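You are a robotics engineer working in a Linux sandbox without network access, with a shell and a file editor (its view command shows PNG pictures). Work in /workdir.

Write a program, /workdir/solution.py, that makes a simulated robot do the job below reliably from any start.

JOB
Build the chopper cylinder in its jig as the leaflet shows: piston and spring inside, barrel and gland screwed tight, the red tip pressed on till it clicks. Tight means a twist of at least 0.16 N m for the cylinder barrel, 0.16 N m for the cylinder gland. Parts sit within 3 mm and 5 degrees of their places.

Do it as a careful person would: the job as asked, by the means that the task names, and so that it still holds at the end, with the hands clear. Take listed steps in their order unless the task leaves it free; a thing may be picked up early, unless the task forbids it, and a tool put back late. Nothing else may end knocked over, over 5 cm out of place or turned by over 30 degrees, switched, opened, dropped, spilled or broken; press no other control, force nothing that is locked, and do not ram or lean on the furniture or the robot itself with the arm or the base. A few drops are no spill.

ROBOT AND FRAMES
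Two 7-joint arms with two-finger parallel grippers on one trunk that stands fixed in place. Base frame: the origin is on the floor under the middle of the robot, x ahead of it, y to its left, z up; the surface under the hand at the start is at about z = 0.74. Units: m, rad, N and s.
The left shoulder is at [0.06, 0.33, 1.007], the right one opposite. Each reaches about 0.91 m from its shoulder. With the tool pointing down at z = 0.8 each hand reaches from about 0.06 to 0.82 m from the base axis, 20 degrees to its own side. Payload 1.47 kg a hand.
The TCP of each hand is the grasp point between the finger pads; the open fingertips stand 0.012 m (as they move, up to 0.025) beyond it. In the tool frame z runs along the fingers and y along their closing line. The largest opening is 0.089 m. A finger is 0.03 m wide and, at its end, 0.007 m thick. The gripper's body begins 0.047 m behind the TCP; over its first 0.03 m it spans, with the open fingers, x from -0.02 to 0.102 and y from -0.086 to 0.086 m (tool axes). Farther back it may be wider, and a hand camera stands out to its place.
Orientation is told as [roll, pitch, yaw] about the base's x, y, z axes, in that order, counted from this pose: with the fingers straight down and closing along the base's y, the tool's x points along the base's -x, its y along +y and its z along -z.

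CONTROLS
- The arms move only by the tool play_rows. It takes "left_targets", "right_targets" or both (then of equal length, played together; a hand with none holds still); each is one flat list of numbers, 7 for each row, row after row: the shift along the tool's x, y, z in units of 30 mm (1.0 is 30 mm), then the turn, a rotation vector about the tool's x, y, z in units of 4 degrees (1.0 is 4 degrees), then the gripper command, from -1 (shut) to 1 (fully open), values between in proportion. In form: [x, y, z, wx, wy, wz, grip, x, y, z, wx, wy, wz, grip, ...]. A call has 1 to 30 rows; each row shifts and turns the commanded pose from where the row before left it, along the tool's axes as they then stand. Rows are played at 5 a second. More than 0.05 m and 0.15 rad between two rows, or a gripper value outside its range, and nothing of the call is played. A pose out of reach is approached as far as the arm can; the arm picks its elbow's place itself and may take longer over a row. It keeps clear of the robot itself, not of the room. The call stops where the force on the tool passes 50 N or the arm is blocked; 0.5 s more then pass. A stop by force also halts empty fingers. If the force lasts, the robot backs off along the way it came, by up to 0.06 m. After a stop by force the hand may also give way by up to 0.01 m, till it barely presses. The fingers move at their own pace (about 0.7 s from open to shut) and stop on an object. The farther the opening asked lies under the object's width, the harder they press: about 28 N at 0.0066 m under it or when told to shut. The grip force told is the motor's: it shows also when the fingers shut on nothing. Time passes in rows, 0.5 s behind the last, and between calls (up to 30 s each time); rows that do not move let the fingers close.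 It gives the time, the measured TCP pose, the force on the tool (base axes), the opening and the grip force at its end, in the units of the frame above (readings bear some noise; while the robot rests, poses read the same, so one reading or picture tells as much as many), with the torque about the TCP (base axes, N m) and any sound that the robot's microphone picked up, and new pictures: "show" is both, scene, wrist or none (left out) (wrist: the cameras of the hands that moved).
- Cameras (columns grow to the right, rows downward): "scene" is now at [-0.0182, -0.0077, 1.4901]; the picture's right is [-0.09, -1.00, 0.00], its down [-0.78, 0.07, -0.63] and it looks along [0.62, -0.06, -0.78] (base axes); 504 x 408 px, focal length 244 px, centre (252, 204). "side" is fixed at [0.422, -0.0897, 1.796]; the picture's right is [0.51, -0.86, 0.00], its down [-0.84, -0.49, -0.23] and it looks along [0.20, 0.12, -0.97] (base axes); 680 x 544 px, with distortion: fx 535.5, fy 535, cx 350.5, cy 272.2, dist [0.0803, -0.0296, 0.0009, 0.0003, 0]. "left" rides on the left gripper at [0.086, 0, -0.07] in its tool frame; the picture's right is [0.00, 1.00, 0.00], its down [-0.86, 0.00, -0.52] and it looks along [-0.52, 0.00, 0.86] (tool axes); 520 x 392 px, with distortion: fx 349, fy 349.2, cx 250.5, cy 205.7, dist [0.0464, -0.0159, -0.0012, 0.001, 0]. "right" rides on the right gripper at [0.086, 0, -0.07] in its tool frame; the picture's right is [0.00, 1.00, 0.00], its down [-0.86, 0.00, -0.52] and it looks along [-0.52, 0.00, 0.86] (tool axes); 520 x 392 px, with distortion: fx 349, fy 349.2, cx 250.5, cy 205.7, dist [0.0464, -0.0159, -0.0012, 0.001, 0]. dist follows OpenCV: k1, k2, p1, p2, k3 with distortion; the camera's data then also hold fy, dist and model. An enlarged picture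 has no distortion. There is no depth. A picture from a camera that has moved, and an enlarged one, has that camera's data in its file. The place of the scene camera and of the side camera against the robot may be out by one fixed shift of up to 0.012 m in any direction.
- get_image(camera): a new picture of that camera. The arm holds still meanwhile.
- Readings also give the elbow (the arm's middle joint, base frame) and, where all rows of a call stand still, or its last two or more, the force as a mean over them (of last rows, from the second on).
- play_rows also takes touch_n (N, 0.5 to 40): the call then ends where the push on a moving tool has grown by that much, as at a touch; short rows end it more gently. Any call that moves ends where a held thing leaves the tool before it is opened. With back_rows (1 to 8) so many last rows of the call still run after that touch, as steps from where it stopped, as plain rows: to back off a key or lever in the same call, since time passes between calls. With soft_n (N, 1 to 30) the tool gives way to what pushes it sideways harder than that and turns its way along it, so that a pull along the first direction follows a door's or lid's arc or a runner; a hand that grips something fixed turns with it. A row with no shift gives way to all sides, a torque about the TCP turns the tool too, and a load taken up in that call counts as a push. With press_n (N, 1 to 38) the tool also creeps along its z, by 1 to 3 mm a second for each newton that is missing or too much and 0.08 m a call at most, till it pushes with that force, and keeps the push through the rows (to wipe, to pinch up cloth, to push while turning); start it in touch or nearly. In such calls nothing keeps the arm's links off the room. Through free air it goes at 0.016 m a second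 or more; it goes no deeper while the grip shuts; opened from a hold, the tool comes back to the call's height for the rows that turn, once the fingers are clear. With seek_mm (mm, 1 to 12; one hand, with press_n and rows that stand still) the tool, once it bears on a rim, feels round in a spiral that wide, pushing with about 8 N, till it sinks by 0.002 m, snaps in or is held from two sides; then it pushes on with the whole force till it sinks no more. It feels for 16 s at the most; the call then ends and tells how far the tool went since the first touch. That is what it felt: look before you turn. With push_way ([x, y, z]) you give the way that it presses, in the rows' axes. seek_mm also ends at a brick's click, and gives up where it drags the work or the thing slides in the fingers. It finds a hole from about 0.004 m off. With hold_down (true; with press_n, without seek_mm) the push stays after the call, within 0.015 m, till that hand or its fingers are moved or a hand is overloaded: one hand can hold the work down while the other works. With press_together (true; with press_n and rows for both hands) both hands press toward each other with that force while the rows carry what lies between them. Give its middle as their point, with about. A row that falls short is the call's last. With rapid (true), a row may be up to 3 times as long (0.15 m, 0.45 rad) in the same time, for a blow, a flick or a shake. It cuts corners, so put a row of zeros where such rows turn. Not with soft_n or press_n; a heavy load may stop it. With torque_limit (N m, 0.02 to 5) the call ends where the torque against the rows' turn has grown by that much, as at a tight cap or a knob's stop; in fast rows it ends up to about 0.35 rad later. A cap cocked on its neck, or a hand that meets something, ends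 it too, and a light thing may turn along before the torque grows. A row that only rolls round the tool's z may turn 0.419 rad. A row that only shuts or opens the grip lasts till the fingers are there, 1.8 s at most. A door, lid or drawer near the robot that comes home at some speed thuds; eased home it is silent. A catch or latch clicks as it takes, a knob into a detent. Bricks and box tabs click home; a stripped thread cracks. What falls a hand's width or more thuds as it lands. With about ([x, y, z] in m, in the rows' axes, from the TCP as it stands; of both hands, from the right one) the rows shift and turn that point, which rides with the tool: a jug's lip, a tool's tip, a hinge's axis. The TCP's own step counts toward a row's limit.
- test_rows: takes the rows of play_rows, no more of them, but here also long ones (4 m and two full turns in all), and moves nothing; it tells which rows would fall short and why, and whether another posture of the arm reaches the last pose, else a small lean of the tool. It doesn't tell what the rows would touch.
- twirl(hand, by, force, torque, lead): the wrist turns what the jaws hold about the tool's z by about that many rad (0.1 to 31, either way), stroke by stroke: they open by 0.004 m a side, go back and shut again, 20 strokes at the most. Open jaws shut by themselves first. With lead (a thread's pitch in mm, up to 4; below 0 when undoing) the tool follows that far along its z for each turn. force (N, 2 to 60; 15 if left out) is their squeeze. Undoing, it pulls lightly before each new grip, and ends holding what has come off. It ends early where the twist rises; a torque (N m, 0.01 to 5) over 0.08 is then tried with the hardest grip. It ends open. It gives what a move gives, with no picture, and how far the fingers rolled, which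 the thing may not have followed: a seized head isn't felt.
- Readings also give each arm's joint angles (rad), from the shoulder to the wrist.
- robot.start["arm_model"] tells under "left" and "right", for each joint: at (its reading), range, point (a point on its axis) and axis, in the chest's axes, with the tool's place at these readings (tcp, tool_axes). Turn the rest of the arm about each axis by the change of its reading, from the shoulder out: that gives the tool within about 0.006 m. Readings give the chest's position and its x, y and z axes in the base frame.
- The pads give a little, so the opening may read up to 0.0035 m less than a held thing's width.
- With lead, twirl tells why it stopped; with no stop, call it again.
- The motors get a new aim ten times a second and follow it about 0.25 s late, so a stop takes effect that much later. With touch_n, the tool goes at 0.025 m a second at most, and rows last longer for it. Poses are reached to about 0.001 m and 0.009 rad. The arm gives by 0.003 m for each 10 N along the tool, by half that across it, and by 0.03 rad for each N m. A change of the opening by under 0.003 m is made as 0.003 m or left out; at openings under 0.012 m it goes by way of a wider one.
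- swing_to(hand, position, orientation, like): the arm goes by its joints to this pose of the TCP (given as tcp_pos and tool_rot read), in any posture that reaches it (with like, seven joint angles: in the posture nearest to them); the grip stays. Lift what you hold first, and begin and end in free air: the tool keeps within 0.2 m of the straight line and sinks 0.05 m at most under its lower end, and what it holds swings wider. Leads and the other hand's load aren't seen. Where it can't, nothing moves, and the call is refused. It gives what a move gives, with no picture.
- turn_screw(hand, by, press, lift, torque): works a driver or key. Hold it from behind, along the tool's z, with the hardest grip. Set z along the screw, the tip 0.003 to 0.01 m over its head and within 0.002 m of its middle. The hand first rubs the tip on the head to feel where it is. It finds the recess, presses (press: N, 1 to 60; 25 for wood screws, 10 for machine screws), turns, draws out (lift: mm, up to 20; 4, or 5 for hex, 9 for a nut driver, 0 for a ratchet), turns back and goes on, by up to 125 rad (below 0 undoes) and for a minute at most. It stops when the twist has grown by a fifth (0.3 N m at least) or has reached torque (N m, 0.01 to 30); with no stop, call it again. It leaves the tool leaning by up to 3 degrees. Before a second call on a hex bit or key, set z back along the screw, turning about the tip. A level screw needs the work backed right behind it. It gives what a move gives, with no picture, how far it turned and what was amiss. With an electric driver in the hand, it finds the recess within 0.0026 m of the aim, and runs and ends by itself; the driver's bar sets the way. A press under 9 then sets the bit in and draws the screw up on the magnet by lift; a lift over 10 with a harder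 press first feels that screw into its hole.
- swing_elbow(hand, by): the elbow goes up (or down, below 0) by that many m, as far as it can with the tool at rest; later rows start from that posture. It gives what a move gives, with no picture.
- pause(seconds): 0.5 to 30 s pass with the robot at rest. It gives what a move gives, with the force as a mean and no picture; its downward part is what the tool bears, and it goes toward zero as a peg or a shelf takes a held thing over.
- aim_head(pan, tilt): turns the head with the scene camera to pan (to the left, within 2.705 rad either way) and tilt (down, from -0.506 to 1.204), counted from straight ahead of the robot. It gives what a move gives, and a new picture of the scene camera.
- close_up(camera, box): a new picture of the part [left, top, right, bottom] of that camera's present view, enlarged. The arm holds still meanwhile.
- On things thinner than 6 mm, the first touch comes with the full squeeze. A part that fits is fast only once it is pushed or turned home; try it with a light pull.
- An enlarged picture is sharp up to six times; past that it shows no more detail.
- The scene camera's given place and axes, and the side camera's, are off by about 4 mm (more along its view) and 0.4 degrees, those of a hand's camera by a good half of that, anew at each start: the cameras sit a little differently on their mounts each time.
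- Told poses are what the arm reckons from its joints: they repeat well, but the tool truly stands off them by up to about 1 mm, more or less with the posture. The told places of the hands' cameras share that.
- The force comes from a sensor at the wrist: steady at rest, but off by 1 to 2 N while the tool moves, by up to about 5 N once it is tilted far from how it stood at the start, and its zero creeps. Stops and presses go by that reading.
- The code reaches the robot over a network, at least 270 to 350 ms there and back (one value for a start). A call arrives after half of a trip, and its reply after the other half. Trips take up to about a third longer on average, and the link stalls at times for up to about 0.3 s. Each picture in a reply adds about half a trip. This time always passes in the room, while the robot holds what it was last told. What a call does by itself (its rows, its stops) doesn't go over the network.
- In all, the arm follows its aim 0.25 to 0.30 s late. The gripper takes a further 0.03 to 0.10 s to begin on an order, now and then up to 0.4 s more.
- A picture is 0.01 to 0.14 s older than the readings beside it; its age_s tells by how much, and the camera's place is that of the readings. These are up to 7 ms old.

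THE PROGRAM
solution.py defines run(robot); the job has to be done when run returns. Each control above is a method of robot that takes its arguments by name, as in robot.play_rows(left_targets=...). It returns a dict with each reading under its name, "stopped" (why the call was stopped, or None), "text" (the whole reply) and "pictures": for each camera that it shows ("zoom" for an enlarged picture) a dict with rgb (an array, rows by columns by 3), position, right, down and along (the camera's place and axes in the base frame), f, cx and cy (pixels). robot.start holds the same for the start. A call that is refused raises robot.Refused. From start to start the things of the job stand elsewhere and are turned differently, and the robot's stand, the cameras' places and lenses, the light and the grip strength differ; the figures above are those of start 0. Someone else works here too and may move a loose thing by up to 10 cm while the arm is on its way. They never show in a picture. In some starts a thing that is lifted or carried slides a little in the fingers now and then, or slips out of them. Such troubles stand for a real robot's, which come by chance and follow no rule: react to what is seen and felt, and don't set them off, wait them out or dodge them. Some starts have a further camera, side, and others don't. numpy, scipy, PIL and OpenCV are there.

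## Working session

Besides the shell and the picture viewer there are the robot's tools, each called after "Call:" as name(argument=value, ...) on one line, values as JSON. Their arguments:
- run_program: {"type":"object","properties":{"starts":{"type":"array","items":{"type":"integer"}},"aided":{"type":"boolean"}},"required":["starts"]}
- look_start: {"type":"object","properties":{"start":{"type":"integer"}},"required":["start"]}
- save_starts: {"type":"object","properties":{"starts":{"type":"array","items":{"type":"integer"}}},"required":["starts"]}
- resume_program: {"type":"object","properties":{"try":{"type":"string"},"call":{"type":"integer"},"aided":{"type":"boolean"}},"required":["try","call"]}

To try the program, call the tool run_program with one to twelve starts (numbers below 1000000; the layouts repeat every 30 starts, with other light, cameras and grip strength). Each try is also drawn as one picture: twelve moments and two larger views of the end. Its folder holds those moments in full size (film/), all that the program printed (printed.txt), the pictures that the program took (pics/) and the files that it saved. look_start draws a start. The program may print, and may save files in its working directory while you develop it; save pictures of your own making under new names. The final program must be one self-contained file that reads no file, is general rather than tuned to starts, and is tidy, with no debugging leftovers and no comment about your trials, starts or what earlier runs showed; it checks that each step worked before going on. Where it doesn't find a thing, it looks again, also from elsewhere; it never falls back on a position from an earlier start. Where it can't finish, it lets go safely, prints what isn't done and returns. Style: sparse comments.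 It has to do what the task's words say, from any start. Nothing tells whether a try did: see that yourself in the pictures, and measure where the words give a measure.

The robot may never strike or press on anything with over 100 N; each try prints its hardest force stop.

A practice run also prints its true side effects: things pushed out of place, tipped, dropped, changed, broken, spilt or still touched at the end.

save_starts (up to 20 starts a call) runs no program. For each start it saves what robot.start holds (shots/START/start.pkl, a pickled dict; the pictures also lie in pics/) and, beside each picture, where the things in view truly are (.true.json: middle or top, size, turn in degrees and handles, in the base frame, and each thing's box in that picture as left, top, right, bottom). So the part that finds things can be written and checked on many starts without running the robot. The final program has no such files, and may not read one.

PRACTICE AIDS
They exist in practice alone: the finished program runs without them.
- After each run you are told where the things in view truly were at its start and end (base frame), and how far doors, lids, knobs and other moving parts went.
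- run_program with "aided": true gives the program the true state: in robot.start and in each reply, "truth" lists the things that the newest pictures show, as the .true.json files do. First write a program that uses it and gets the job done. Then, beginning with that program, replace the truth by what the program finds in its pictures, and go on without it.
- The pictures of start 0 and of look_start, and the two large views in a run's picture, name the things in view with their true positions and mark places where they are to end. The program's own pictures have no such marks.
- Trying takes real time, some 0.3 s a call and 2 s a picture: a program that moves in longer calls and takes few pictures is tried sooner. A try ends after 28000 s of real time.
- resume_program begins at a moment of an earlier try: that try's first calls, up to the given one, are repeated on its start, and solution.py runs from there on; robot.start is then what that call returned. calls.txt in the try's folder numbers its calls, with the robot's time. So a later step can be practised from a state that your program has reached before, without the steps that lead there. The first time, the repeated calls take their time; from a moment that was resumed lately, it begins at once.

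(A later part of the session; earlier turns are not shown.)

```bash
cd /workdir && cat src/1_geometry.py src/2_vision.py
```

```text
"""Builds the chopper cylinder in its jig: barrel, piston, spring, gland, tip."""
from collections import namedtuple
from functools import partial
from itertools import product

import cv2
import numpy as np
from scipy.optimize import least_squares
from scipy.spatial.transform import Rotation

UP = np.array([0.0, 0.0, 1.0])
TOOL_DOWN = np.diag([-1.0, 1.0, -1.0])
TABLE = 0.74
BOSS_TOP = TABLE + 0.044
ROD_TOP = BOSS_TOP + 0.104
SAFE = TABLE + 0.12
OPEN = 0.0888
PLAY = 0.016
PITCH = 0.0015
TRIES = 8
TWIST_NEEDED, TWIST_AIMED = 0.16, 0.25

Pose = namedtuple("Pose", "base axis")
Part = namedtuple("Part", "height solid colour outline dim eyes width bare sunk waist rim seat slack home")

# solid: (radius, from, to) cylinders along the axis. outline: (radius, height) rings that bound the colour.
# dim: up to this height it mirrors the bench. eyes: radii of the dark spots in its base and top.
# width: across the grip. bare, sunk: length left free under the fingers, as a rule and at the least.
# waist: where it is taken when it lies.
# rim, seat, home: height of its base over the boss as it enters, as it is let go, and in the end.
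# slack: how far over its seat it may stop and still be in.
PARTS = {
    "barrel": Part(0.070, [(0.020, 0, 0.070)],
                   "blue", [(0.0198, 0.0005), (0.0198, 0.0695)], 0.0, None,
                   0.040, 0.044, 0.006, 0.035, 0.0, -0.005, 0.0025, -0.010),
    "piston": Part(0.104, [(0.0155, 0, 0.014), (0.006, 0.014, 0.104)],
                   "yellow", [(0.0156, 0.0005), (0.0156, 0.0135)], 0.0095, None,
                   0.012, 0.078, 0.066, 0.045, 0.060, 0.0, 0.012, 0.0),
    "spring": Part(0.036, [(0.014, 0, 0.036)],
                   "yellow", [(0.0139, 0.0012), (0.0139, 0.0348)], 0.0, None,
                   0.028, 0.018, 0.016, 0.018, 0.060, 0.045, 0.010, 0.014),
    "gland": Part(0.0255, [(0.0155, 0, 0.008), (0.022, 0.008, 0.0255)],
                  "grey", [(0.015, 0.0), (0.0217, 0.0085), (0.0217, 0.022), (0.011, 0.025)], 0.015, (0.0066, 0.0091),
                  0.0424, 0.007, 0.004, 0.015, 0.104, 0.057, 0.010, 0.052),
    "tip": Part(0.018, [(0.011, 0, 0.018)],
                "red", [(0.0109, 0.0005), (0.0109, 0.0153), (0.0101, 0.0172), (0.0082, 0.018)], 0.0017, (0.0062, 0.0),
                0.022, 0.003, -0.012, 0.009, 0.104, 0.100, 0.0025, 0.094),
}
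SYMMETRIC = ("barrel", "spring")
THREADED = ("barrel", "gland")
# Where each part shows once it is built in: radius, heights over the boss, least share in its colour, lean to see it.
SIGNS = {"barrel": (0.018, 0.020, 0.045, 0.7, 0.0), "piston": (0.011, 0.014, 0.014, 0.3, -0.5),
         "spring": (0.013, 0.041, 0.050, 0.15, 0.0), "gland": (0.016, 0.074, 0.076, 0.7, 0.0),
         "tip": (0.005, 0.108, 0.112, 0.7, 0.0)}
FITTING = [(0.0085, 0.025), (0.0085, 0.046)]
BOSS = [(0.0158, -0.010), (0.0158, -0.0027), (0.0134, 0.0)]
# Half length, half width and top of the jig's plate and of the clamped foot.
JIG = [(0.064, 0.042, TABLE + 0.017), (0.037, 0.042, TABLE + 0.036)]


class Trouble(Exception):
    """A step did not work out."""


class Refusal(Trouble):
    """The robot would not take a call."""


def turn(vector):
    return Rotation.from_rotvec(vector).as_matrix()


def rotvec(matrix):
    return Rotation.from_matrix(matrix).as_rotvec()


def unit(v):
    return v / np.linalg.norm(v)


def heading(angle):
    return np.array([np.cos(angle), np.sin(angle), 0.0])


def tool_axes(yaw, lean=0.0):
    """Tool pointing down and leaning toward yaw; a positive lean lowers the hand's camera."""
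    return turn(UP * yaw) @ turn([0.0, -lean, 0.0]) @ TOOL_DOWN


YAWS = np.linspace(0, 2 * np.pi, 24, endpoint=False)
COMPASS = np.array([heading(a)[:2] for a in np.linspace(0, 2 * np.pi, 48, endpoint=False)])


def ring_points(rings, pose):
    a = unit(np.cross(pose.axis, [0.31, 0.57, 0.76]))
    circle = COMPASS @ np.array([a, np.cross(pose.axis, a)])
    return np.vstack([pose.base + z * pose.axis + r * circle for r, z in rings])


def solid_rings(name):
    return [(r, z) for r, low, high in PARTS[name].solid for z in (low, high)]


def outline(name, dim, pose):
    return np.maximum(ring_points(PARTS[name].outline, pose), [-np.inf, -np.inf, TABLE + dim])


def middle(name, pose):
    return pose.base + pose.axis * PARTS[name].height / 2


def apart(name, pose, other):
    return np.linalg.norm(middle(name, pose) - middle(name, other))


def differs(name, pose, other, distance):
    return apart(name, pose, other) > distance or pose.axis @ other.axis < 0.985


def reversed_pose(name, pose):
    return Pose(pose.base + pose.axis * PARTS[name].height, -pose.axis)


def resting(name, xy, axis):
    """The pose of a part on the bench top with its middle over xy."""
    base = np.r_[xy, 0.0] - axis * PARTS[name].height / 2
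    lowest = min(z * axis[2] - r * np.hypot(*axis[:2]) for r, z in solid_rings(name))
    return Pose(np.r_[base[:2], TABLE - lowest], axis)


def lying(name, xy, direction):
    """The pose of a part on its side; the piston's rod slopes down to the bench."""
    return resting(name, xy, unit(heading(direction) - UP * (0.105 if name == "piston" else 0.0)))


def stance(pose):
    return "upright" if pose.axis[2] > 0.7 else "inverted" if pose.axis[2] < -0.7 else "lying"


def upright_lean(held):
    """The lean of the tool at which a held part stands upright."""
    return np.arctan2(-held.axis[0], -held.axis[2])


def finger_reach(opening):
    """How far the fingertips stand beyond the TCP; they move on an arc."""
    return np.sqrt(0.055 ** 2 - (opening / 2 - 0.009) ** 2) - 0.030


def hand_spheres(opening):
    """Spheres (x, y, z, radius) in the tool frame that cover fingers, body, camera and wrist."""
    tip, half = finger_reach(opening), opening / 2
    balls = []
    for side in (-1, 1):
        for x in (-0.0125, 0.0, 0.0125):
            balls += [(x, side * (half + y), tip - z, r) for y, z, r in
                      ((0.0035, 0.003, 0.003), (0.005, 0.013, 0.005), (0.007, 0.025, 0.007))]
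        for x in (-0.008, 0.008):
            balls += [(x, side * (half + 0.011), tip - 0.042, 0.013), (x, side * (half + 0.018), tip - 0.062, 0.018)]
        balls += [(0, side * (half / 2 + 0.043), -0.068, 0.024), (0, side * 0.025, -0.10, 0.042)]
        balls += [(x, side * 0.009, z, 0.010) for x in (0.078, 0.096) for z in (-0.066, -0.088)]
    balls += [(0, 0, -0.065, 0.018), (0.06, 0, -0.115, 0.016)]
    balls += [(0, 0, z, 0.048) for z in (-0.14, -0.18, -0.22, -0.26)]
    return np.array(balls)


def part_spheres(name, pose):
    balls = []
    for r, low, high in PARTS[name].solid:
        inset = min(0.7 * r, (high - low) / 2)
        for z in np.linspace(low + inset, high - inset, 1 + int((high - low) / 0.02)):
            balls.append((*(pose.base + z * pose.axis), 1.1 * r))
    return np.array(balls)


class Arm:
    """Kinematics of one arm; every method takes and gives a batch."""

    def __init__(self, model, chest):
        self.at = np.array(model["at"])
        self.limits = np.array(model["range"])
        self.points = np.array(model["point"]) + chest
        self.axes = np.array([unit(np.array(a)) for a in model["axis"]])
        self.tcp = np.array(model["tcp"]) + chest
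        self.tool = Rotation.from_matrix(np.array(model["tool_axes"]).T).as_matrix()
        self.shoulder = self.points[0]

    def forward(self, q):
        n = len(q)
        R, t = np.tile(np.eye(3), (n, 1, 1)), np.zeros((n, 3))
        points, axes = np.empty((n, 7, 3)), np.empty((n, 7, 3))
        for i in range(7):
            points[:, i], axes[:, i] = R @ self.points[i] + t, R @ self.axes[i]
            R = R @ turn(np.outer(q[:, i] - self.at[i], self.axes[i]))
            t = points[:, i] - R @ self.points[i]
        return R @ self.tcp + t, R @ self.tool, points, axes

    def seed(self, p, R):
        """Elbow-up postures that face the given tool poses."""
        out = p - 0.2 * R[:, :, 2] - self.shoulder
        q = np.tile([0.0, 0.3, 0.0, 1.8, 0.0, 1.0, 0.0], (len(p), 1))
        q[:, 0] = np.arctan2(out[:, 1], out[:, 0]) * self.axes[0, 2]
        _, now, _, axes = self.forward(q)
        a, b = now[:, :, 1], R[:, :, 1]
        q[:, 6] = np.arctan2(np.sum(np.cross(a, b) * axes[:, 6], 1), np.sum(a * b, 1))
        return q

    def inverse(self, p, R, q=None):
        """Joint angles for tool poses, and a cost that is infinite where the arm can't work."""
        q = self.seed(p, R) if q is None else q.copy()
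        pull = np.array([0, 0, 1e-4, 0, 0.6e-4, 0, 0])
        for _ in range(30):
            at, axes_now, points, axes = self.forward(q)
            error = np.hstack([p - at, 0.3 * rotvec(R @ axes_now.transpose(0, 2, 1))])
            Jt = np.concatenate([np.cross(axes, at[:, None] - points), 0.3 * axes], 2)
            A = Jt @ Jt.transpose(0, 2, 1) + np.diag(pull + 3e-4)
            step = np.linalg.solve(A, Jt @ error[:, :, None] - (pull * q)[:, :, None])[:, :, 0]
            q += step * np.minimum(1, 0.4 / (np.abs(step).max(1, keepdims=True) + 1e-9))
        q[:, 6] = (q[:, 6] + np.pi) % (2 * np.pi) - np.pi
        room = np.minimum(q - self.limits[:, 0], self.limits[:, 1] - q).min(1)
        stretch = np.linalg.norm(points[:, 4] - self.shoulder, axis=1)
        elbow_up = points[:, 3, 2] > (self.shoulder[2] + points[:, 4, 2]) / 2
        off_body = (points[:, 4, 0] > 0.22) & (np.hypot(*(points[:, 4] - self.shoulder * [1, -1, 1]).T[:2]) > 0.32)
        good = (np.linalg.norm(error, axis=1) < 0.002) & (room > 0.2) & (stretch < 0.642) & elbow_up & off_body
        cost = (np.maximum(0, stretch - 0.625) / 0.017) ** 2 + 2 * np.maximum(0, 0.5 - room)
        cost += 0.5 * q[:, 2] ** 2 + 0.3 * q[:, 4] ** 2
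        return q, np.where(good, cost, np.inf)

    def spheres(self, q, balls):
        """Centres and radii of the spheres that cover the forearm and the given tool-frame spheres."""
        p, R, points, _ = self.forward(q)
        hand = p[:, None] + balls[:, :3] @ R.transpose(0, 2, 1)
        elbow, wrist, flange = points[:, 3], points[:, 4], p - 0.25 * R[:, :, 2]
        links = [wrist + (elbow - wrist) * s for s in (0, 0.2, 0.4, 0.6, 0.8, 1)] + [(wrist + flange) / 2]
        return np.concatenate([hand, np.stack(links, 1)], 1), np.r_[balls[:, 3], [0.055] * 4, 0.07, 0.07, 0.055]


def disc(radius):
    size = 2 * max(1, int(round(radius))) + 1
    return cv2.getStructuringElement(cv2.MORPH_ELLIPSE, (size, size))


def opened(mask, radius):
    return cv2.morphologyEx(mask.astype(np.uint8), cv2.MORPH_OPEN, disc(radius)) > 0


def blobs(mask, smallest, bridge=0.0):
    """Convex outlines of the patches in a mask, largest first; gaps up to twice bridge are spanned."""
    mask = mask.astype(np.uint8)
    count, labels = cv2.connectedComponents(cv2.dilate(mask, disc(bridge)) if bridge else mask)
    labels[mask == 0] = 0
    sizes = np.bincount(labels[mask > 0], minlength=count)
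    return [cv2.convexHull(cv2.findNonZero((labels == i).astype(np.uint8)))[:, 0].astype(float)
            for i in np.argsort(-sizes)[:24] if sizes[i] >= max(smallest, 8)]


def centre_of(hull):
    return (hull.min(0) + hull.max(0)) / 2


def white_balance(rgb):
    """Channel gains that bring the green bench top to a standard colour."""
    pixels = cv2.blur(rgb, (5, 5))[::4, ::4].reshape(-1, 3).astype(float)
    r, g, b = pixels.T
    green = (g > 1.07 * r) & (g > b) & (g > 35)
    return np.array([80.0, 100.0, 88.5]) / np.median(pixels[green] if green.sum() > 200 else pixels, 0)


class Lens(namedtuple("Lens", "position axes f centre")):
    """A pinhole camera; the columns of axes are the picture's right, down and line of sight."""

    @classmethod
    def of(cls, picture):
        axes = np.array([picture["right"], picture["down"], picture["along"]]).T
        return cls(np.array(picture["position"]), axes, picture["f"], np.array([picture["cx"], picture["cy"]]))

    def corrected(self, error):
        return self._replace(position=self.position + self.axes @ error[:3], axes=self.axes @ turn(error[3:]))

    def matrix(self):
        return np.array([[self.f, 0, self.centre[0]], [0, self.f, self.centre[1]], [0, 0, 1]]) @ self.axes.T

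    def project(self, points):
        local = (points - self.position) @ self.axes
        return self.centre + self.f * local[..., :2] / np.maximum(local[..., 2:], 1e-3)

    def on_plane(self, pixel, z):
        ray = self.axes @ np.r_[(pixel - self.centre) / self.f, 1.0]
        return self.position + ray * (z - self.position[2]) / min(ray[2], -1e-3)

    def scale(self, point):
        """Pixels per metre at a point."""
        return self.f / max((point - self.position) @ self.axes[:, 2], 0.02)

    def misfit(self, hull, points):
        """How far an outline lies outside that of some points, in millimetres, in each direction of the picture."""
        model = self.project(points)
        return 1000 * ((hull @ COMPASS.T).max(0) + 0.3 - (model @ COMPASS.T).max(0)) / self.scale(points.mean(0))

    def fit(self, hull, body, pose_of, guess):
        """The mean misfit and the pose_of(parameters) at which the points of body(pose) match an outline best."""
        def residual(step):
            return self.misfit(hull, body(pose_of(guess + step)))

        grain = max(0.3, 700 / self.scale(pose_of(guess).base))
        step = least_squares(residual, 0 * guess, loss="soft_l1", f_scale=grain, x_scale="jac", max_nfev=25).x
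        return np.abs(residual(step)).mean(), pose_of(guess + step)


class View:
    """A colour-balanced picture with its lens."""

    def __init__(self, rgb, lens, gains):
        self.lens = lens
        rgb = cv2.GaussianBlur(rgb.astype(np.float32), (0, 0), 0.9) * gains.astype(np.float32)
        self.light = rgb.mean(2)
        r, g, b = np.moveaxis(np.log(rgb + 6), 2, 0)
        green = (g - (r + b) / 2 > 0.085) & (g - r > 0.07) & (b - g < 0.1)
        self.masks = {
            "green": green,
            "blue": (b - g > 0.20) & (b - r > 0.45),
            "red": (r - g > 0.45) & (r - b > 0.45) & (g - b < 0.35),
            "yellow": (g - b > 0.50) & (r - g > -0.08),
            "grey": ~green & (np.abs(r - g) < 0.2) & (np.abs(b - g) < 0.2),
        }

    def cover(self, points, margin=0.0):
        """The pixels that the convex body of some points hides, with a margin in metres."""
        hull = cv2.convexHull(np.clip(self.lens.project(points), -5000, 5000).astype(np.int32))
        mask = cv2.fillConvexPoly(np.zeros(self.light.shape, np.uint8), hull, 1)
        if margin > 0:
            cv2.polylines(mask, [hull], True, 1, max(1, int(2 * margin * self.lens.scale(points.mean(0)))))
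        return mask > 0

    def sample(self, image, points):
        pixels = self.lens.project(points.reshape(1, -1, 3)).astype(np.float32)
        return cv2.remap(image.astype(np.float32), pixels, None, cv2.INTER_LINEAR)[0]

    def patches(self, name, allowed, near):
        """Outlines of the patches in a part's colour."""
        part, scale = PARTS[name], self.lens.scale(near)
        mask = self.masks[part.colour] & allowed
        if name == "gland":
            mask = opened(mask & (self.light > 70), 0.002 * scale)
        bridges = [0.0025] if name in SYMMETRIC else [0.0, 0.003]
        return [hull for bridge in bridges for hull in blobs(mask, (0.009 * scale) ** 2, bridge * scale)]

    def boss(self, near):
        """Outline and top centre of the light disc on the black foot, or None."""
        def standing(xy):
            return Pose(np.r_[xy, BOSS_TOP], UP)

        found, scale, body = [], self.lens.scale(near), partial(ring_points, BOSS)
        patches = [blobs(opened(self.masks["grey"] & (self.light > level), 0.002 * scale), (0.02 * scale) ** 2)
                   for level in (85, 130)]
        for hull in sum(patches, []):
            misfit, pose = self.lens.fit(hull, body, standing, self.lens.on_plane(centre_of(hull), BOSS_TOP)[:2])
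            around = self.sample(self.light, ring_points([(0.0225, -0.010)], pose))
            if misfit < 2.5 and np.percentile(around, 65) < 0.7 * max(100, self.sample(self.light, pose.base)[0]):
                whole = (self.light > 1.25 * np.median(around)) & ~self.masks["green"] & self.cover(body(pose), 0.004)
                for hull in blobs(opened(whole, 0.002 * scale), 0)[:1]:
                    found.append((*self.lens.fit(hull, body, standing, pose.base[:2]), hull))
        if found:
            _, pose, hull = min(found, key=lambda f: f[0])
            return hull, pose.base

    def share(self, name, boss):
        """How much of a part's colour shows at its place in the jig, on the side that lies open to view."""
        radius, low, high = SIGNS[name][:3]
        points = ring_points([(radius, z) for z in np.linspace(low, high, 10)], Pose(boss, UP))
        far = (points - boss)[:, :2] @ (boss - self.lens.position)[:2] > 0
        return self.sample(self.masks[PARTS[name].colour], points if name == "piston" else points[far]).mean()

    def eye(self, name, pose):
        """Checks a pose by the dark spot in the end that faces the camera; gives a penalty and a better pose."""
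        part, facing = PARTS[name], pose.axis @ unit(self.lens.position - middle(name, pose))
        radius, z = (part.eyes[1], part.height) if facing > 0 else (part.eyes[0], 0.0)
        end = self.cover(ring_points([(0.4 * part.width, z)], pose))
        if abs(facing) < 0.35 or end.sum() < 50 or (name, stance(pose)) == ("tip", "lying"):
            return 0.1, pose
        scale = self.lens.scale(pose.base + z * pose.axis)
        spots = blobs(end & (self.light < 0.55 * np.percentile(self.light[end], 80)), (0.005 * scale) ** 2)
        seen = np.ptp(spots[0] @ COMPASS.T, axis=0).max() / 2 / scale if spots else 0.0
        if name == "gland" and abs(seen - radius) < 0.0012:
            pose = self.lens.fit(spots[0], partial(ring_points, [(radius, z)]),
                                 lambda x: resting(name, x, pose.axis), middle(name, pose)[:2])[1]
        return np.clip(abs(seen - radius) / (0.001 if name == "gland" else 0.005) - 0.5, 0, 1.5), pose

    def rod_direction(self, head):
        """The direction in which a bright rod lies from a piston's head at this place, or None."""
        angles = np.radians(np.arange(360))
        along, across = np.array(list(product(np.arange(0.02, 0.095, 0.005), (-0.004, -0.002, 0, 0.002, 0.004)))).T
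        points = np.array([head + np.outer(along, heading(a) - 0.105 * UP) + np.outer(across, heading(a + np.pi / 2))
                           for a in angles])
        score = self.sample(~self.masks["green"] & (self.light > 70), points).reshape(360, -1).mean(1)
        near = (score > score.max() - 0.1) & (np.cos(angles - angles[np.argmax(score)]) > 0.97)
        return np.angle(np.exp(1j * angles[near]).sum()) if score.max() > 0.6 else None

    def explain(self, name, hull):
        """The misfit and the resting pose of a part that explain an outline best."""
        part, body = PARTS[name], partial(outline, name, PARTS[name].dim)
        standing = self.lens.on_plane(centre_of(hull), body(resting(name, (0, 0), UP))[:, 2].mean())[:2]
        fits = [self.lens.fit(hull, body, partial(resting, name, axis=axis), standing)
                for axis in ((UP, -UP) if part.eyes else (UP,))]
        centre = self.lens.on_plane(centre_of(hull), TABLE + max(part.solid)[0])
        if name == "piston":
            way = self.rod_direction(centre)
            if way is not None:
                guess = (centre + 0.045 * heading(way))[:2]
                fits.append(self.lens.fit(hull, body, partial(lying, name, direction=way), guess))
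        else:
            def fallen(x):
                return lying(name, x[:2], x[2])

            guesses, ends = [np.r_[centre[:2], a] for a in YAWS], (0, np.pi) if part.eyes else (0,)
            for body in [partial(outline, name, dim) for dim in ((0.0, 0.026) if name == "gland" else (0.0,))]:
                guess = min(guesses, key=lambda x: self.lens.misfit(hull, body(fallen(x))).std())
                fits += [self.lens.fit(hull, body, fallen, guess + [0, 0, end]) for end in ends]
        if part.eyes:
            checks = [self.eye(name, pose) for _, pose in fits]
            fits = [(misfit + penalty, pose) for (misfit, _), (penalty, pose) in zip(fits, checks)]
        return min(fits, key=lambda f: f[0])


class Camera:
    """Takes undistorted, enlarged pictures and keeps what is known of its mount."""

    def __init__(self, link, name):
        picture = link.readings["pictures"][name]
        self.link, self.name = link, name
        self.size = np.array(picture["rgb"].shape[1::-1])
        self.gains = white_balance(picture["rgb"])
        self.error = np.zeros(6)

    def shoot(self, pixels=None):
        """The picture and told lens of a box around some pixels, or of the whole view."""
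        low, high = np.zeros(2), self.size
        if pixels is not None:
            span = self.size * np.clip((np.ptp(pixels, axis=0) / self.size).max(), 1 / 6, 1)
            low = np.clip(centre_of(pixels) - span / 2, 0, self.size - span)
            high = low + span
        box = [int(round(v)) for v in (*low, *high)]
        picture = self.link.call("close_up", camera=self.name, box=box)["pictures"]["zoom"]
        return picture["rgb"], Lens.of(picture)

    def view(self, pixels=None):
        rgb, lens = self.shoot(pixels)
        if pixels is None:
            self.gains = white_balance(rgb)
        return View(rgb, lens.corrected(self.error), self.gains)


class Bench:
    """What stands where: the jig, the parts, and big things such as the leaflet."""

    NEAR, FAR, SIDE, GRAIN = 0.22, 1.10, 0.56, 0.00125

    def __init__(self):
        self.parts, self.close, self.built, self.either_way = {}, {}, [], set(SYMMETRIC)
        self.boss = self.jig_axes = self.map = self.walls = self.top = None

    def stitch(self, shots, shift):
        """One straight-down view of the bench top from several pictures taken at one place."""
        position = shots[0][1].position
        axes = np.array([[0.0, -1, 0], [-1, 0, 0], [0, 0, -1]])
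        centre = np.array([self.SIDE - position[1], self.FAR - position[0]]) / self.GRAIN
        lens = Lens(position + shift, axes, (position[2] - TABLE) / self.GRAIN, centre)
        size = (int(2 * self.SIDE / self.GRAIN), int((self.FAR - self.NEAR) / self.GRAIN))
        rgb = np.zeros((size[1], size[0], 3), np.uint8)
        for tile, tile_lens in shots:
            warp = lens.matrix() @ np.linalg.inv(tile_lens.matrix())
            cv2.warpPerspective(tile, warp, size, rgb, borderMode=cv2.BORDER_TRANSPARENT)
        return View(rgb, lens, white_balance(rgb))

    def chart(self, view):
        """Maps the distance to big things at the back and to the edges of the bench top."""
        solid = ~view.masks["green"]
        big = cv2.dilate(opened(solid, 0.05 / self.GRAIN).astype(np.uint8), disc(0.03 / self.GRAIN)) > 0
        big = opened(big & solid & ~self.jig_cover(view, 0.02), 0.01 / self.GRAIN).astype(np.uint8)
        big[[0, -1]] = 1
        self.top = cv2.distanceTransform(1 - big, cv2.DIST_L2, 5) * self.GRAIN
        big[int((self.FAR - 0.5) / self.GRAIN):] = 0
        outside, inside = (cv2.distanceTransform(m, cv2.DIST_L2, 5) for m in (1 - big, big))
        self.map, self.walls = view.lens, (outside - inside) * self.GRAIN

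    def place_jig(self, view, boss):
        """Turns the jig's plate about the boss till it matches the picture."""
        grid = np.array(list(product(np.linspace(-0.06, 0.06, 25), np.linspace(-0.035, 0.035, 15), [-0.034])))
        turns = [turn(UP * a) for a in np.radians(np.arange(-180, 0, 3))]
        green = [view.sample(view.masks["green"], boss + grid @ R.T).mean() for R in turns]
        self.boss, self.jig_axes = boss, turns[int(np.argmin(green))]

    def shift(self, by):
        """Moves all that the head has seen, to agree with a closer look."""
        self.boss, self.map = self.boss + by, self.map._replace(position=self.map.position + by)
        self.parts = {name: pose._replace(base=pose.base + by) for name, pose in self.parts.items()}

    def jig_cover(self, view, margin):
        cover = np.zeros(view.light.shape, bool)
        for length, width, top in JIG:
            corners = np.array(list(product((-length, length), (-width, width), (TABLE, top))))
            cover |= view.cover(corners @ self.jig_axes.T + self.boss * [1, 1, 0], margin)
        return cover

    def build_in(self, name):
        self.parts[name] = Pose(self.boss + UP * PARTS[name].home, UP)
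        self.built.append(name)

    def lookup(self, chart, points):
        """The value of a chart under each point."""
        flat = np.concatenate([points[..., :2], np.full(points.shape[:-1] + (1,), TABLE)], -1)
        column, row = np.moveaxis(self.map.project(flat).astype(int), -1, 0)
        return chart[row.clip(0, chart.shape[0] - 1), column.clip(0, chart.shape[1] - 1)]

    def clearance(self, centres, radii, skip=()):
        """The smallest gap between each set of spheres and the things on the bench."""
        height = centres[..., 2] - TABLE
        gap = np.where(height < 1.2 * radii, -1.0, 1.0)
        if self.map is None:
            return gap.min(-1)
        # The leaflet leans back, so there is more room higher up.
        wall = self.lookup(self.walls, centres - 0.25 * height[..., None] * [1, 0, 0]) - 0.012
        gap = np.minimum(gap, np.maximum(wall, height - 0.28))
        local = np.abs((centres - self.boss) @ self.jig_axes)
        for length, width, top in JIG:
            beyond = np.stack([local[..., 0] - length, local[..., 1] - width, centres[..., 2] - top], -1)
            gap = np.minimum(gap, np.linalg.norm(np.maximum(beyond, 0), axis=-1))
        for name, pose in self.parts.items():
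            if name not in skip:
                offset = centres - pose.base
                along = offset @ pose.axis
                out = np.linalg.norm(offset - along[..., None] * pose.axis, axis=-1)
                for r, low, high in PARTS[name].solid:
                    ends = np.maximum(np.maximum(low - along, along - high), 0)
                    gap = np.minimum(gap, np.hypot(np.maximum(out - r, 0), ends))
        return (gap - radii).min(-1)

    def note(self, name, pose, close=False):
        """Keeps a sighting; one from afar does not overrule a close one at the same place."""
        if close:
            self.close[name] = pose
        agrees = name in self.close and apart(name, pose, self.close[name]) < 0.008
        self.parts[name] = self.close[name] if agrees else pose

    def spot(self, view, name, near):
        """The pose of a loose part in a view, or None."""
        colour, limits = PARTS[name].colour, np.array(view.light.shape[::-1]) - 2
        alike = [other for other in PARTS if PARTS[other].colour == colour]
        allowed = ~self.jig_cover(view, 0.004) if name == "gland" else np.ones(view.light.shape, bool)
        for other in set(alike) & set(self.built):
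            allowed &= ~view.cover(ring_points(solid_rings(other), self.parts[other]), 0.004)
        # Things of the same colour may touch the part in the picture, so it is also tried with those cut away.
        regions = [allowed, ~view.cover(ring_points(FITTING, Pose(self.boss - UP * 0.019, -self.jig_axes[:, 1])), 0.002)]
        if name in self.parts:
            regions.append(view.cover(ring_points(solid_rings(name), self.parts[name]), 0.003))
        hulls = {hull.tobytes(): hull for region in regions for hull in view.patches(name, allowed & region, near)}
        found = []
        for hull in hulls.values():
            under = view.lens.on_plane(centre_of(hull), TABLE + 0.015)
            size = np.ptp(hull, axis=0).max() / view.lens.scale(under)
            if 0.012 < size < 0.12 and hull.min() > 1 and (hull < limits).all() and self.lookup(self.walls, under) > 0:
                fits = {other: view.explain(other, hull) for other in alike if other not in self.built}
                misfit, pose = fits[name]
                if misfit < (2.8 if name == "gland" else 1.5) and misfit <= min(fit[0] for fit in fits.values()):
                    found.append((misfit + 15 * min(apart(name, pose, self.parts.get(name, pose)), 0.15), pose))
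        if found:
            pose = min(found, key=lambda f: f[0])[1]
            turned = name in SYMMETRIC and pose.axis @ self.parts.get(name, pose).axis < -0.1
            return reversed_pose(name, pose) if turned else pose
```

```bash
cd /workdir && cat src/3_hand.py
```

```text
class Link:
    """Calls the robot and keeps its newest readings."""

    def __init__(self, robot):
        self.robot, self.readings = robot, dict(robot.start)

    def call(self, tool, **arguments):
        try:
            reply = getattr(self.robot, tool)(**arguments)
        except self.robot.Refused as refusal:
            raise Refusal(f"{tool} was refused ({refusal})") from refusal
        self.readings.update(reply)
        return reply


class Hand:
    """One arm with its gripper and camera."""

    PARKED = np.array([-0.86, -0.65, 0.0, 2.52, 0.0, 1.28])

    def __init__(self, link, bench, side):
        start = link.readings
        self.link, self.bench, self.side = link, bench, side
        self.arm = Arm(start["arm_model"][side], np.array(start["chest position"]))
        self.camera = Camera(link, side)
        lens, (p, R) = Lens.of(start["pictures"][side]), self.pose()
        self.mount = lens._replace(position=(lens.position - p) @ R, axes=R.T @ lens.axes)
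        self.opening = OPEN
        self.part = self.held = self.boss = None
        self.goal, self.shunned = None, []
        self.heard = ""

    def read(self, what):
        return np.array(self.link.readings[f"{self.side}_{what}"])

    def pose(self):
        return self.read("tcp_pos"), Rotation.from_euler("xyz", self.read("tool_rot")).as_matrix() @ TOOL_DOWN

    def joints(self):
        return self.read("joint angles")

    def holds(self, name):
        return abs(self.read("gripper_width") - PARTS[name].width + 0.001) < 0.0035

    def held_pose(self):
        p, R = self.pose()
        return Pose(p + R @ self.held.base, R @ self.held.axis)

    def view(self, points=None):
        """A picture from the hand's camera, enlarged around some points if they are given."""
        p, R = self.pose()
        return self.camera.view(None if points is None else self.mount.project((points - p) @ R))

    def act(self, tool, **arguments):
        """Runs one motion call and tells whether it was stopped."""
        reply = self.link.call(tool, **arguments)
        self.heard += "".join(line for line in reply["text"].splitlines() if "heard" in line)
        if self.part and not self.holds(self.part):
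            name, self.bench.parts[self.part] = self.part, resting(self.part, self.pose()[0][:2], UP)
            self.part = self.held = None
            self.jaws(PARTS[name].width + PLAY)
            raise Trouble(f"the {name} slipped out of the fingers")
        return bool(reply["stopped"])

    def row(self, shift=(0, 0, 0), spin=(0, 0, 0)):
        grip = np.clip(2 * self.opening / OPEN - 1, -1, 1)
        return [float(v) for v in (*np.divide(shift, 0.03), *np.degrees(spin) / 4, grip)]

    def rows(self, path, step=0.03):
        """Rows that lead from the present pose through the poses of a path."""
        (p, R), rows = self.pose(), []
        for goal, axes in path:
            spin = rotvec(R.T @ axes)
            n = int(max(np.linalg.norm(goal - p) / step, np.linalg.norm(spin) / 0.148)) + 1
            rows += [self.row((goal - p) @ R @ turn(spin * i / n) / n, spin / n) for i in range(n)]
            p, R = goal, axes
        return rows

    def play(self, rows, **guards):
        for first in range(0, len(rows), 30):
            if self.act("play_rows", **{f"{self.side}_targets": sum(rows[first:first + 30], [])}, **guards):
                return True
        return False

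    def move(self, p, R=None, step=0.03, **guards):
        return self.play(self.rows([(p, self.pose()[1] if R is None else R)], step), **guards)

    def approach(self, p, R=None):
        """A straight move near things, which must neither touch nor fall short."""
        if self.move(p, R, touch_n=5):
            raise Trouble("the hand met something on its way")
        if np.linalg.norm(self.pose()[0] - p) > 0.004:
            raise Trouble("the arm fell short")

    def jaws(self, opening):
        self.opening = min(opening, OPEN)
        self.play([self.row()])

    def press(self, force, rows=6, **options):
        """Pushes straight down, whatever the tool's lean."""
        way = [float(v) for v in -self.pose()[1][2]]
        self.play([self.row()] * rows, press_n=force, push_way=way, **options)

    def balls(self):
        if self.part:
            return np.vstack([hand_spheres(PARTS[self.part].width), part_spheres(self.part, self.held)])
        return hand_spheres(self.opening)

    def rate(self, tracks, axes, opening, skip=(), least=0.003):
        """For tracks of straight moves: the posture at the start of each, and a cost for reach and room."""
        balls = hand_spheres(opening)
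        first, cost = self.arm.inverse(tracks[:, 0], axes)
        q, gap = first.copy(), np.full(len(first), 1.0)
        for k in range(tracks.shape[1]):
            live = np.isfinite(cost)
            if not live.any():
                break
            after, more = self.arm.inverse(tracks[live, k], axes[live], q[live]) if k else (q[live], cost[live])
            for s in (0.25, 0.5, 0.75, 1.0) if k else (1.0,):
                spheres = self.arm.spheres(q[live] + s * (after - q[live]), balls)
                gap[live] = np.minimum(gap[live], self.bench.clearance(*spheres, skip))
            jump = np.abs(after - q[live]).max(1) > 1.0
            cost[live], q[live] = np.where(jump, np.inf, np.maximum(cost[live], more)), after
        return first, np.where(gap > least, cost + 2 * np.maximum(0, 1 - gap / 0.025) ** 2, np.inf)

    def effort(self, q):
        """A cost for going to each posture; those that have not worked out are dearer, so that others get tried."""
        far = np.abs(q - self.joints()).max(1)
        return 0.08 * far + 0.3 * (far > 0.25) + sum(np.abs(q - bad).max(1) < 0.35 for bad in self.shunned)

    def shun(self):
        if self.goal is not None:
            self.shunned.append(self.goal)

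    def route(self, goal):
        """Postures that lead to a goal with room to spare; the shoulder lifts and the elbow folds as needed."""
        start, balls = self.joints(), self.balls()

        def gaps(q):
            return self.bench.clearance(*self.arm.spheres(q, balls))

        ends = gaps(np.array([start, goal]))
        best = (-np.inf, None)
        detours = product((0.08, 0.16, 0.3, 0.5), (0, 0.25, 0.5), ((0.5,), (0.15, 0.85), (0, 1)))
        for lift, fold, shares in [(0, 0, ()), *detours]:
            stops = [start + s * (goal - start) + [0, -lift, 0, fold, 0, -0.5 * fold, 0] for s in shares] + [goal]
            if any((q > self.arm.limits[:, 1] - 0.05).any() for q in stops[:-1]):
                continue
            q = np.vstack([np.linspace(a, b, 25) for a, b in zip([start] + stops, stops)])
            p = self.arm.forward(q)[0]
            wanted = np.minimum(ends[0] + 0.2 * np.linalg.norm(p - p[0], axis=1),
                                ends[1] + 0.2 * np.linalg.norm(p - p[-1], axis=1)).clip(None, 0.03) - 0.003
            spare = (gaps(q) - wanted).min()
            if spare >= 0:
                return stops
            best = max(best, (spare, stops), key=lambda b: b[0])
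        if best[0] < -0.018:
            raise Trouble("there is no clear way for the arm")
        return best[1]

    def swing(self, q, splits=3):
        p, R = (v[0] for v in self.arm.forward(q[None])[:2])
        angles = Rotation.from_matrix(R @ TOOL_DOWN).as_euler("xyz")
        try:
            stopped = self.act("swing_to", hand=self.side, position=p.tolist(), orientation=angles.tolist(),
                               like=q.tolist())
        except Refusal:
            stopped = not splits and self.move(p, R)
            if splits:
                self.swing((self.joints() + q) / 2, splits - 1)
                self.swing(q, splits - 1)
        if stopped:
            raise Trouble("the arm was stopped on its way")

    def travel(self, goal):
        if np.abs(goal - self.joints()).max() > 0.02:
            for q in self.route(goal):
                self.swing(q)

    def park(self):
        if np.abs(self.joints()[:6] - self.PARKED).max() > 0.2:
            self.travel(np.r_[self.PARKED, np.clip(self.joints()[6], -2.0, 2.0)])
```

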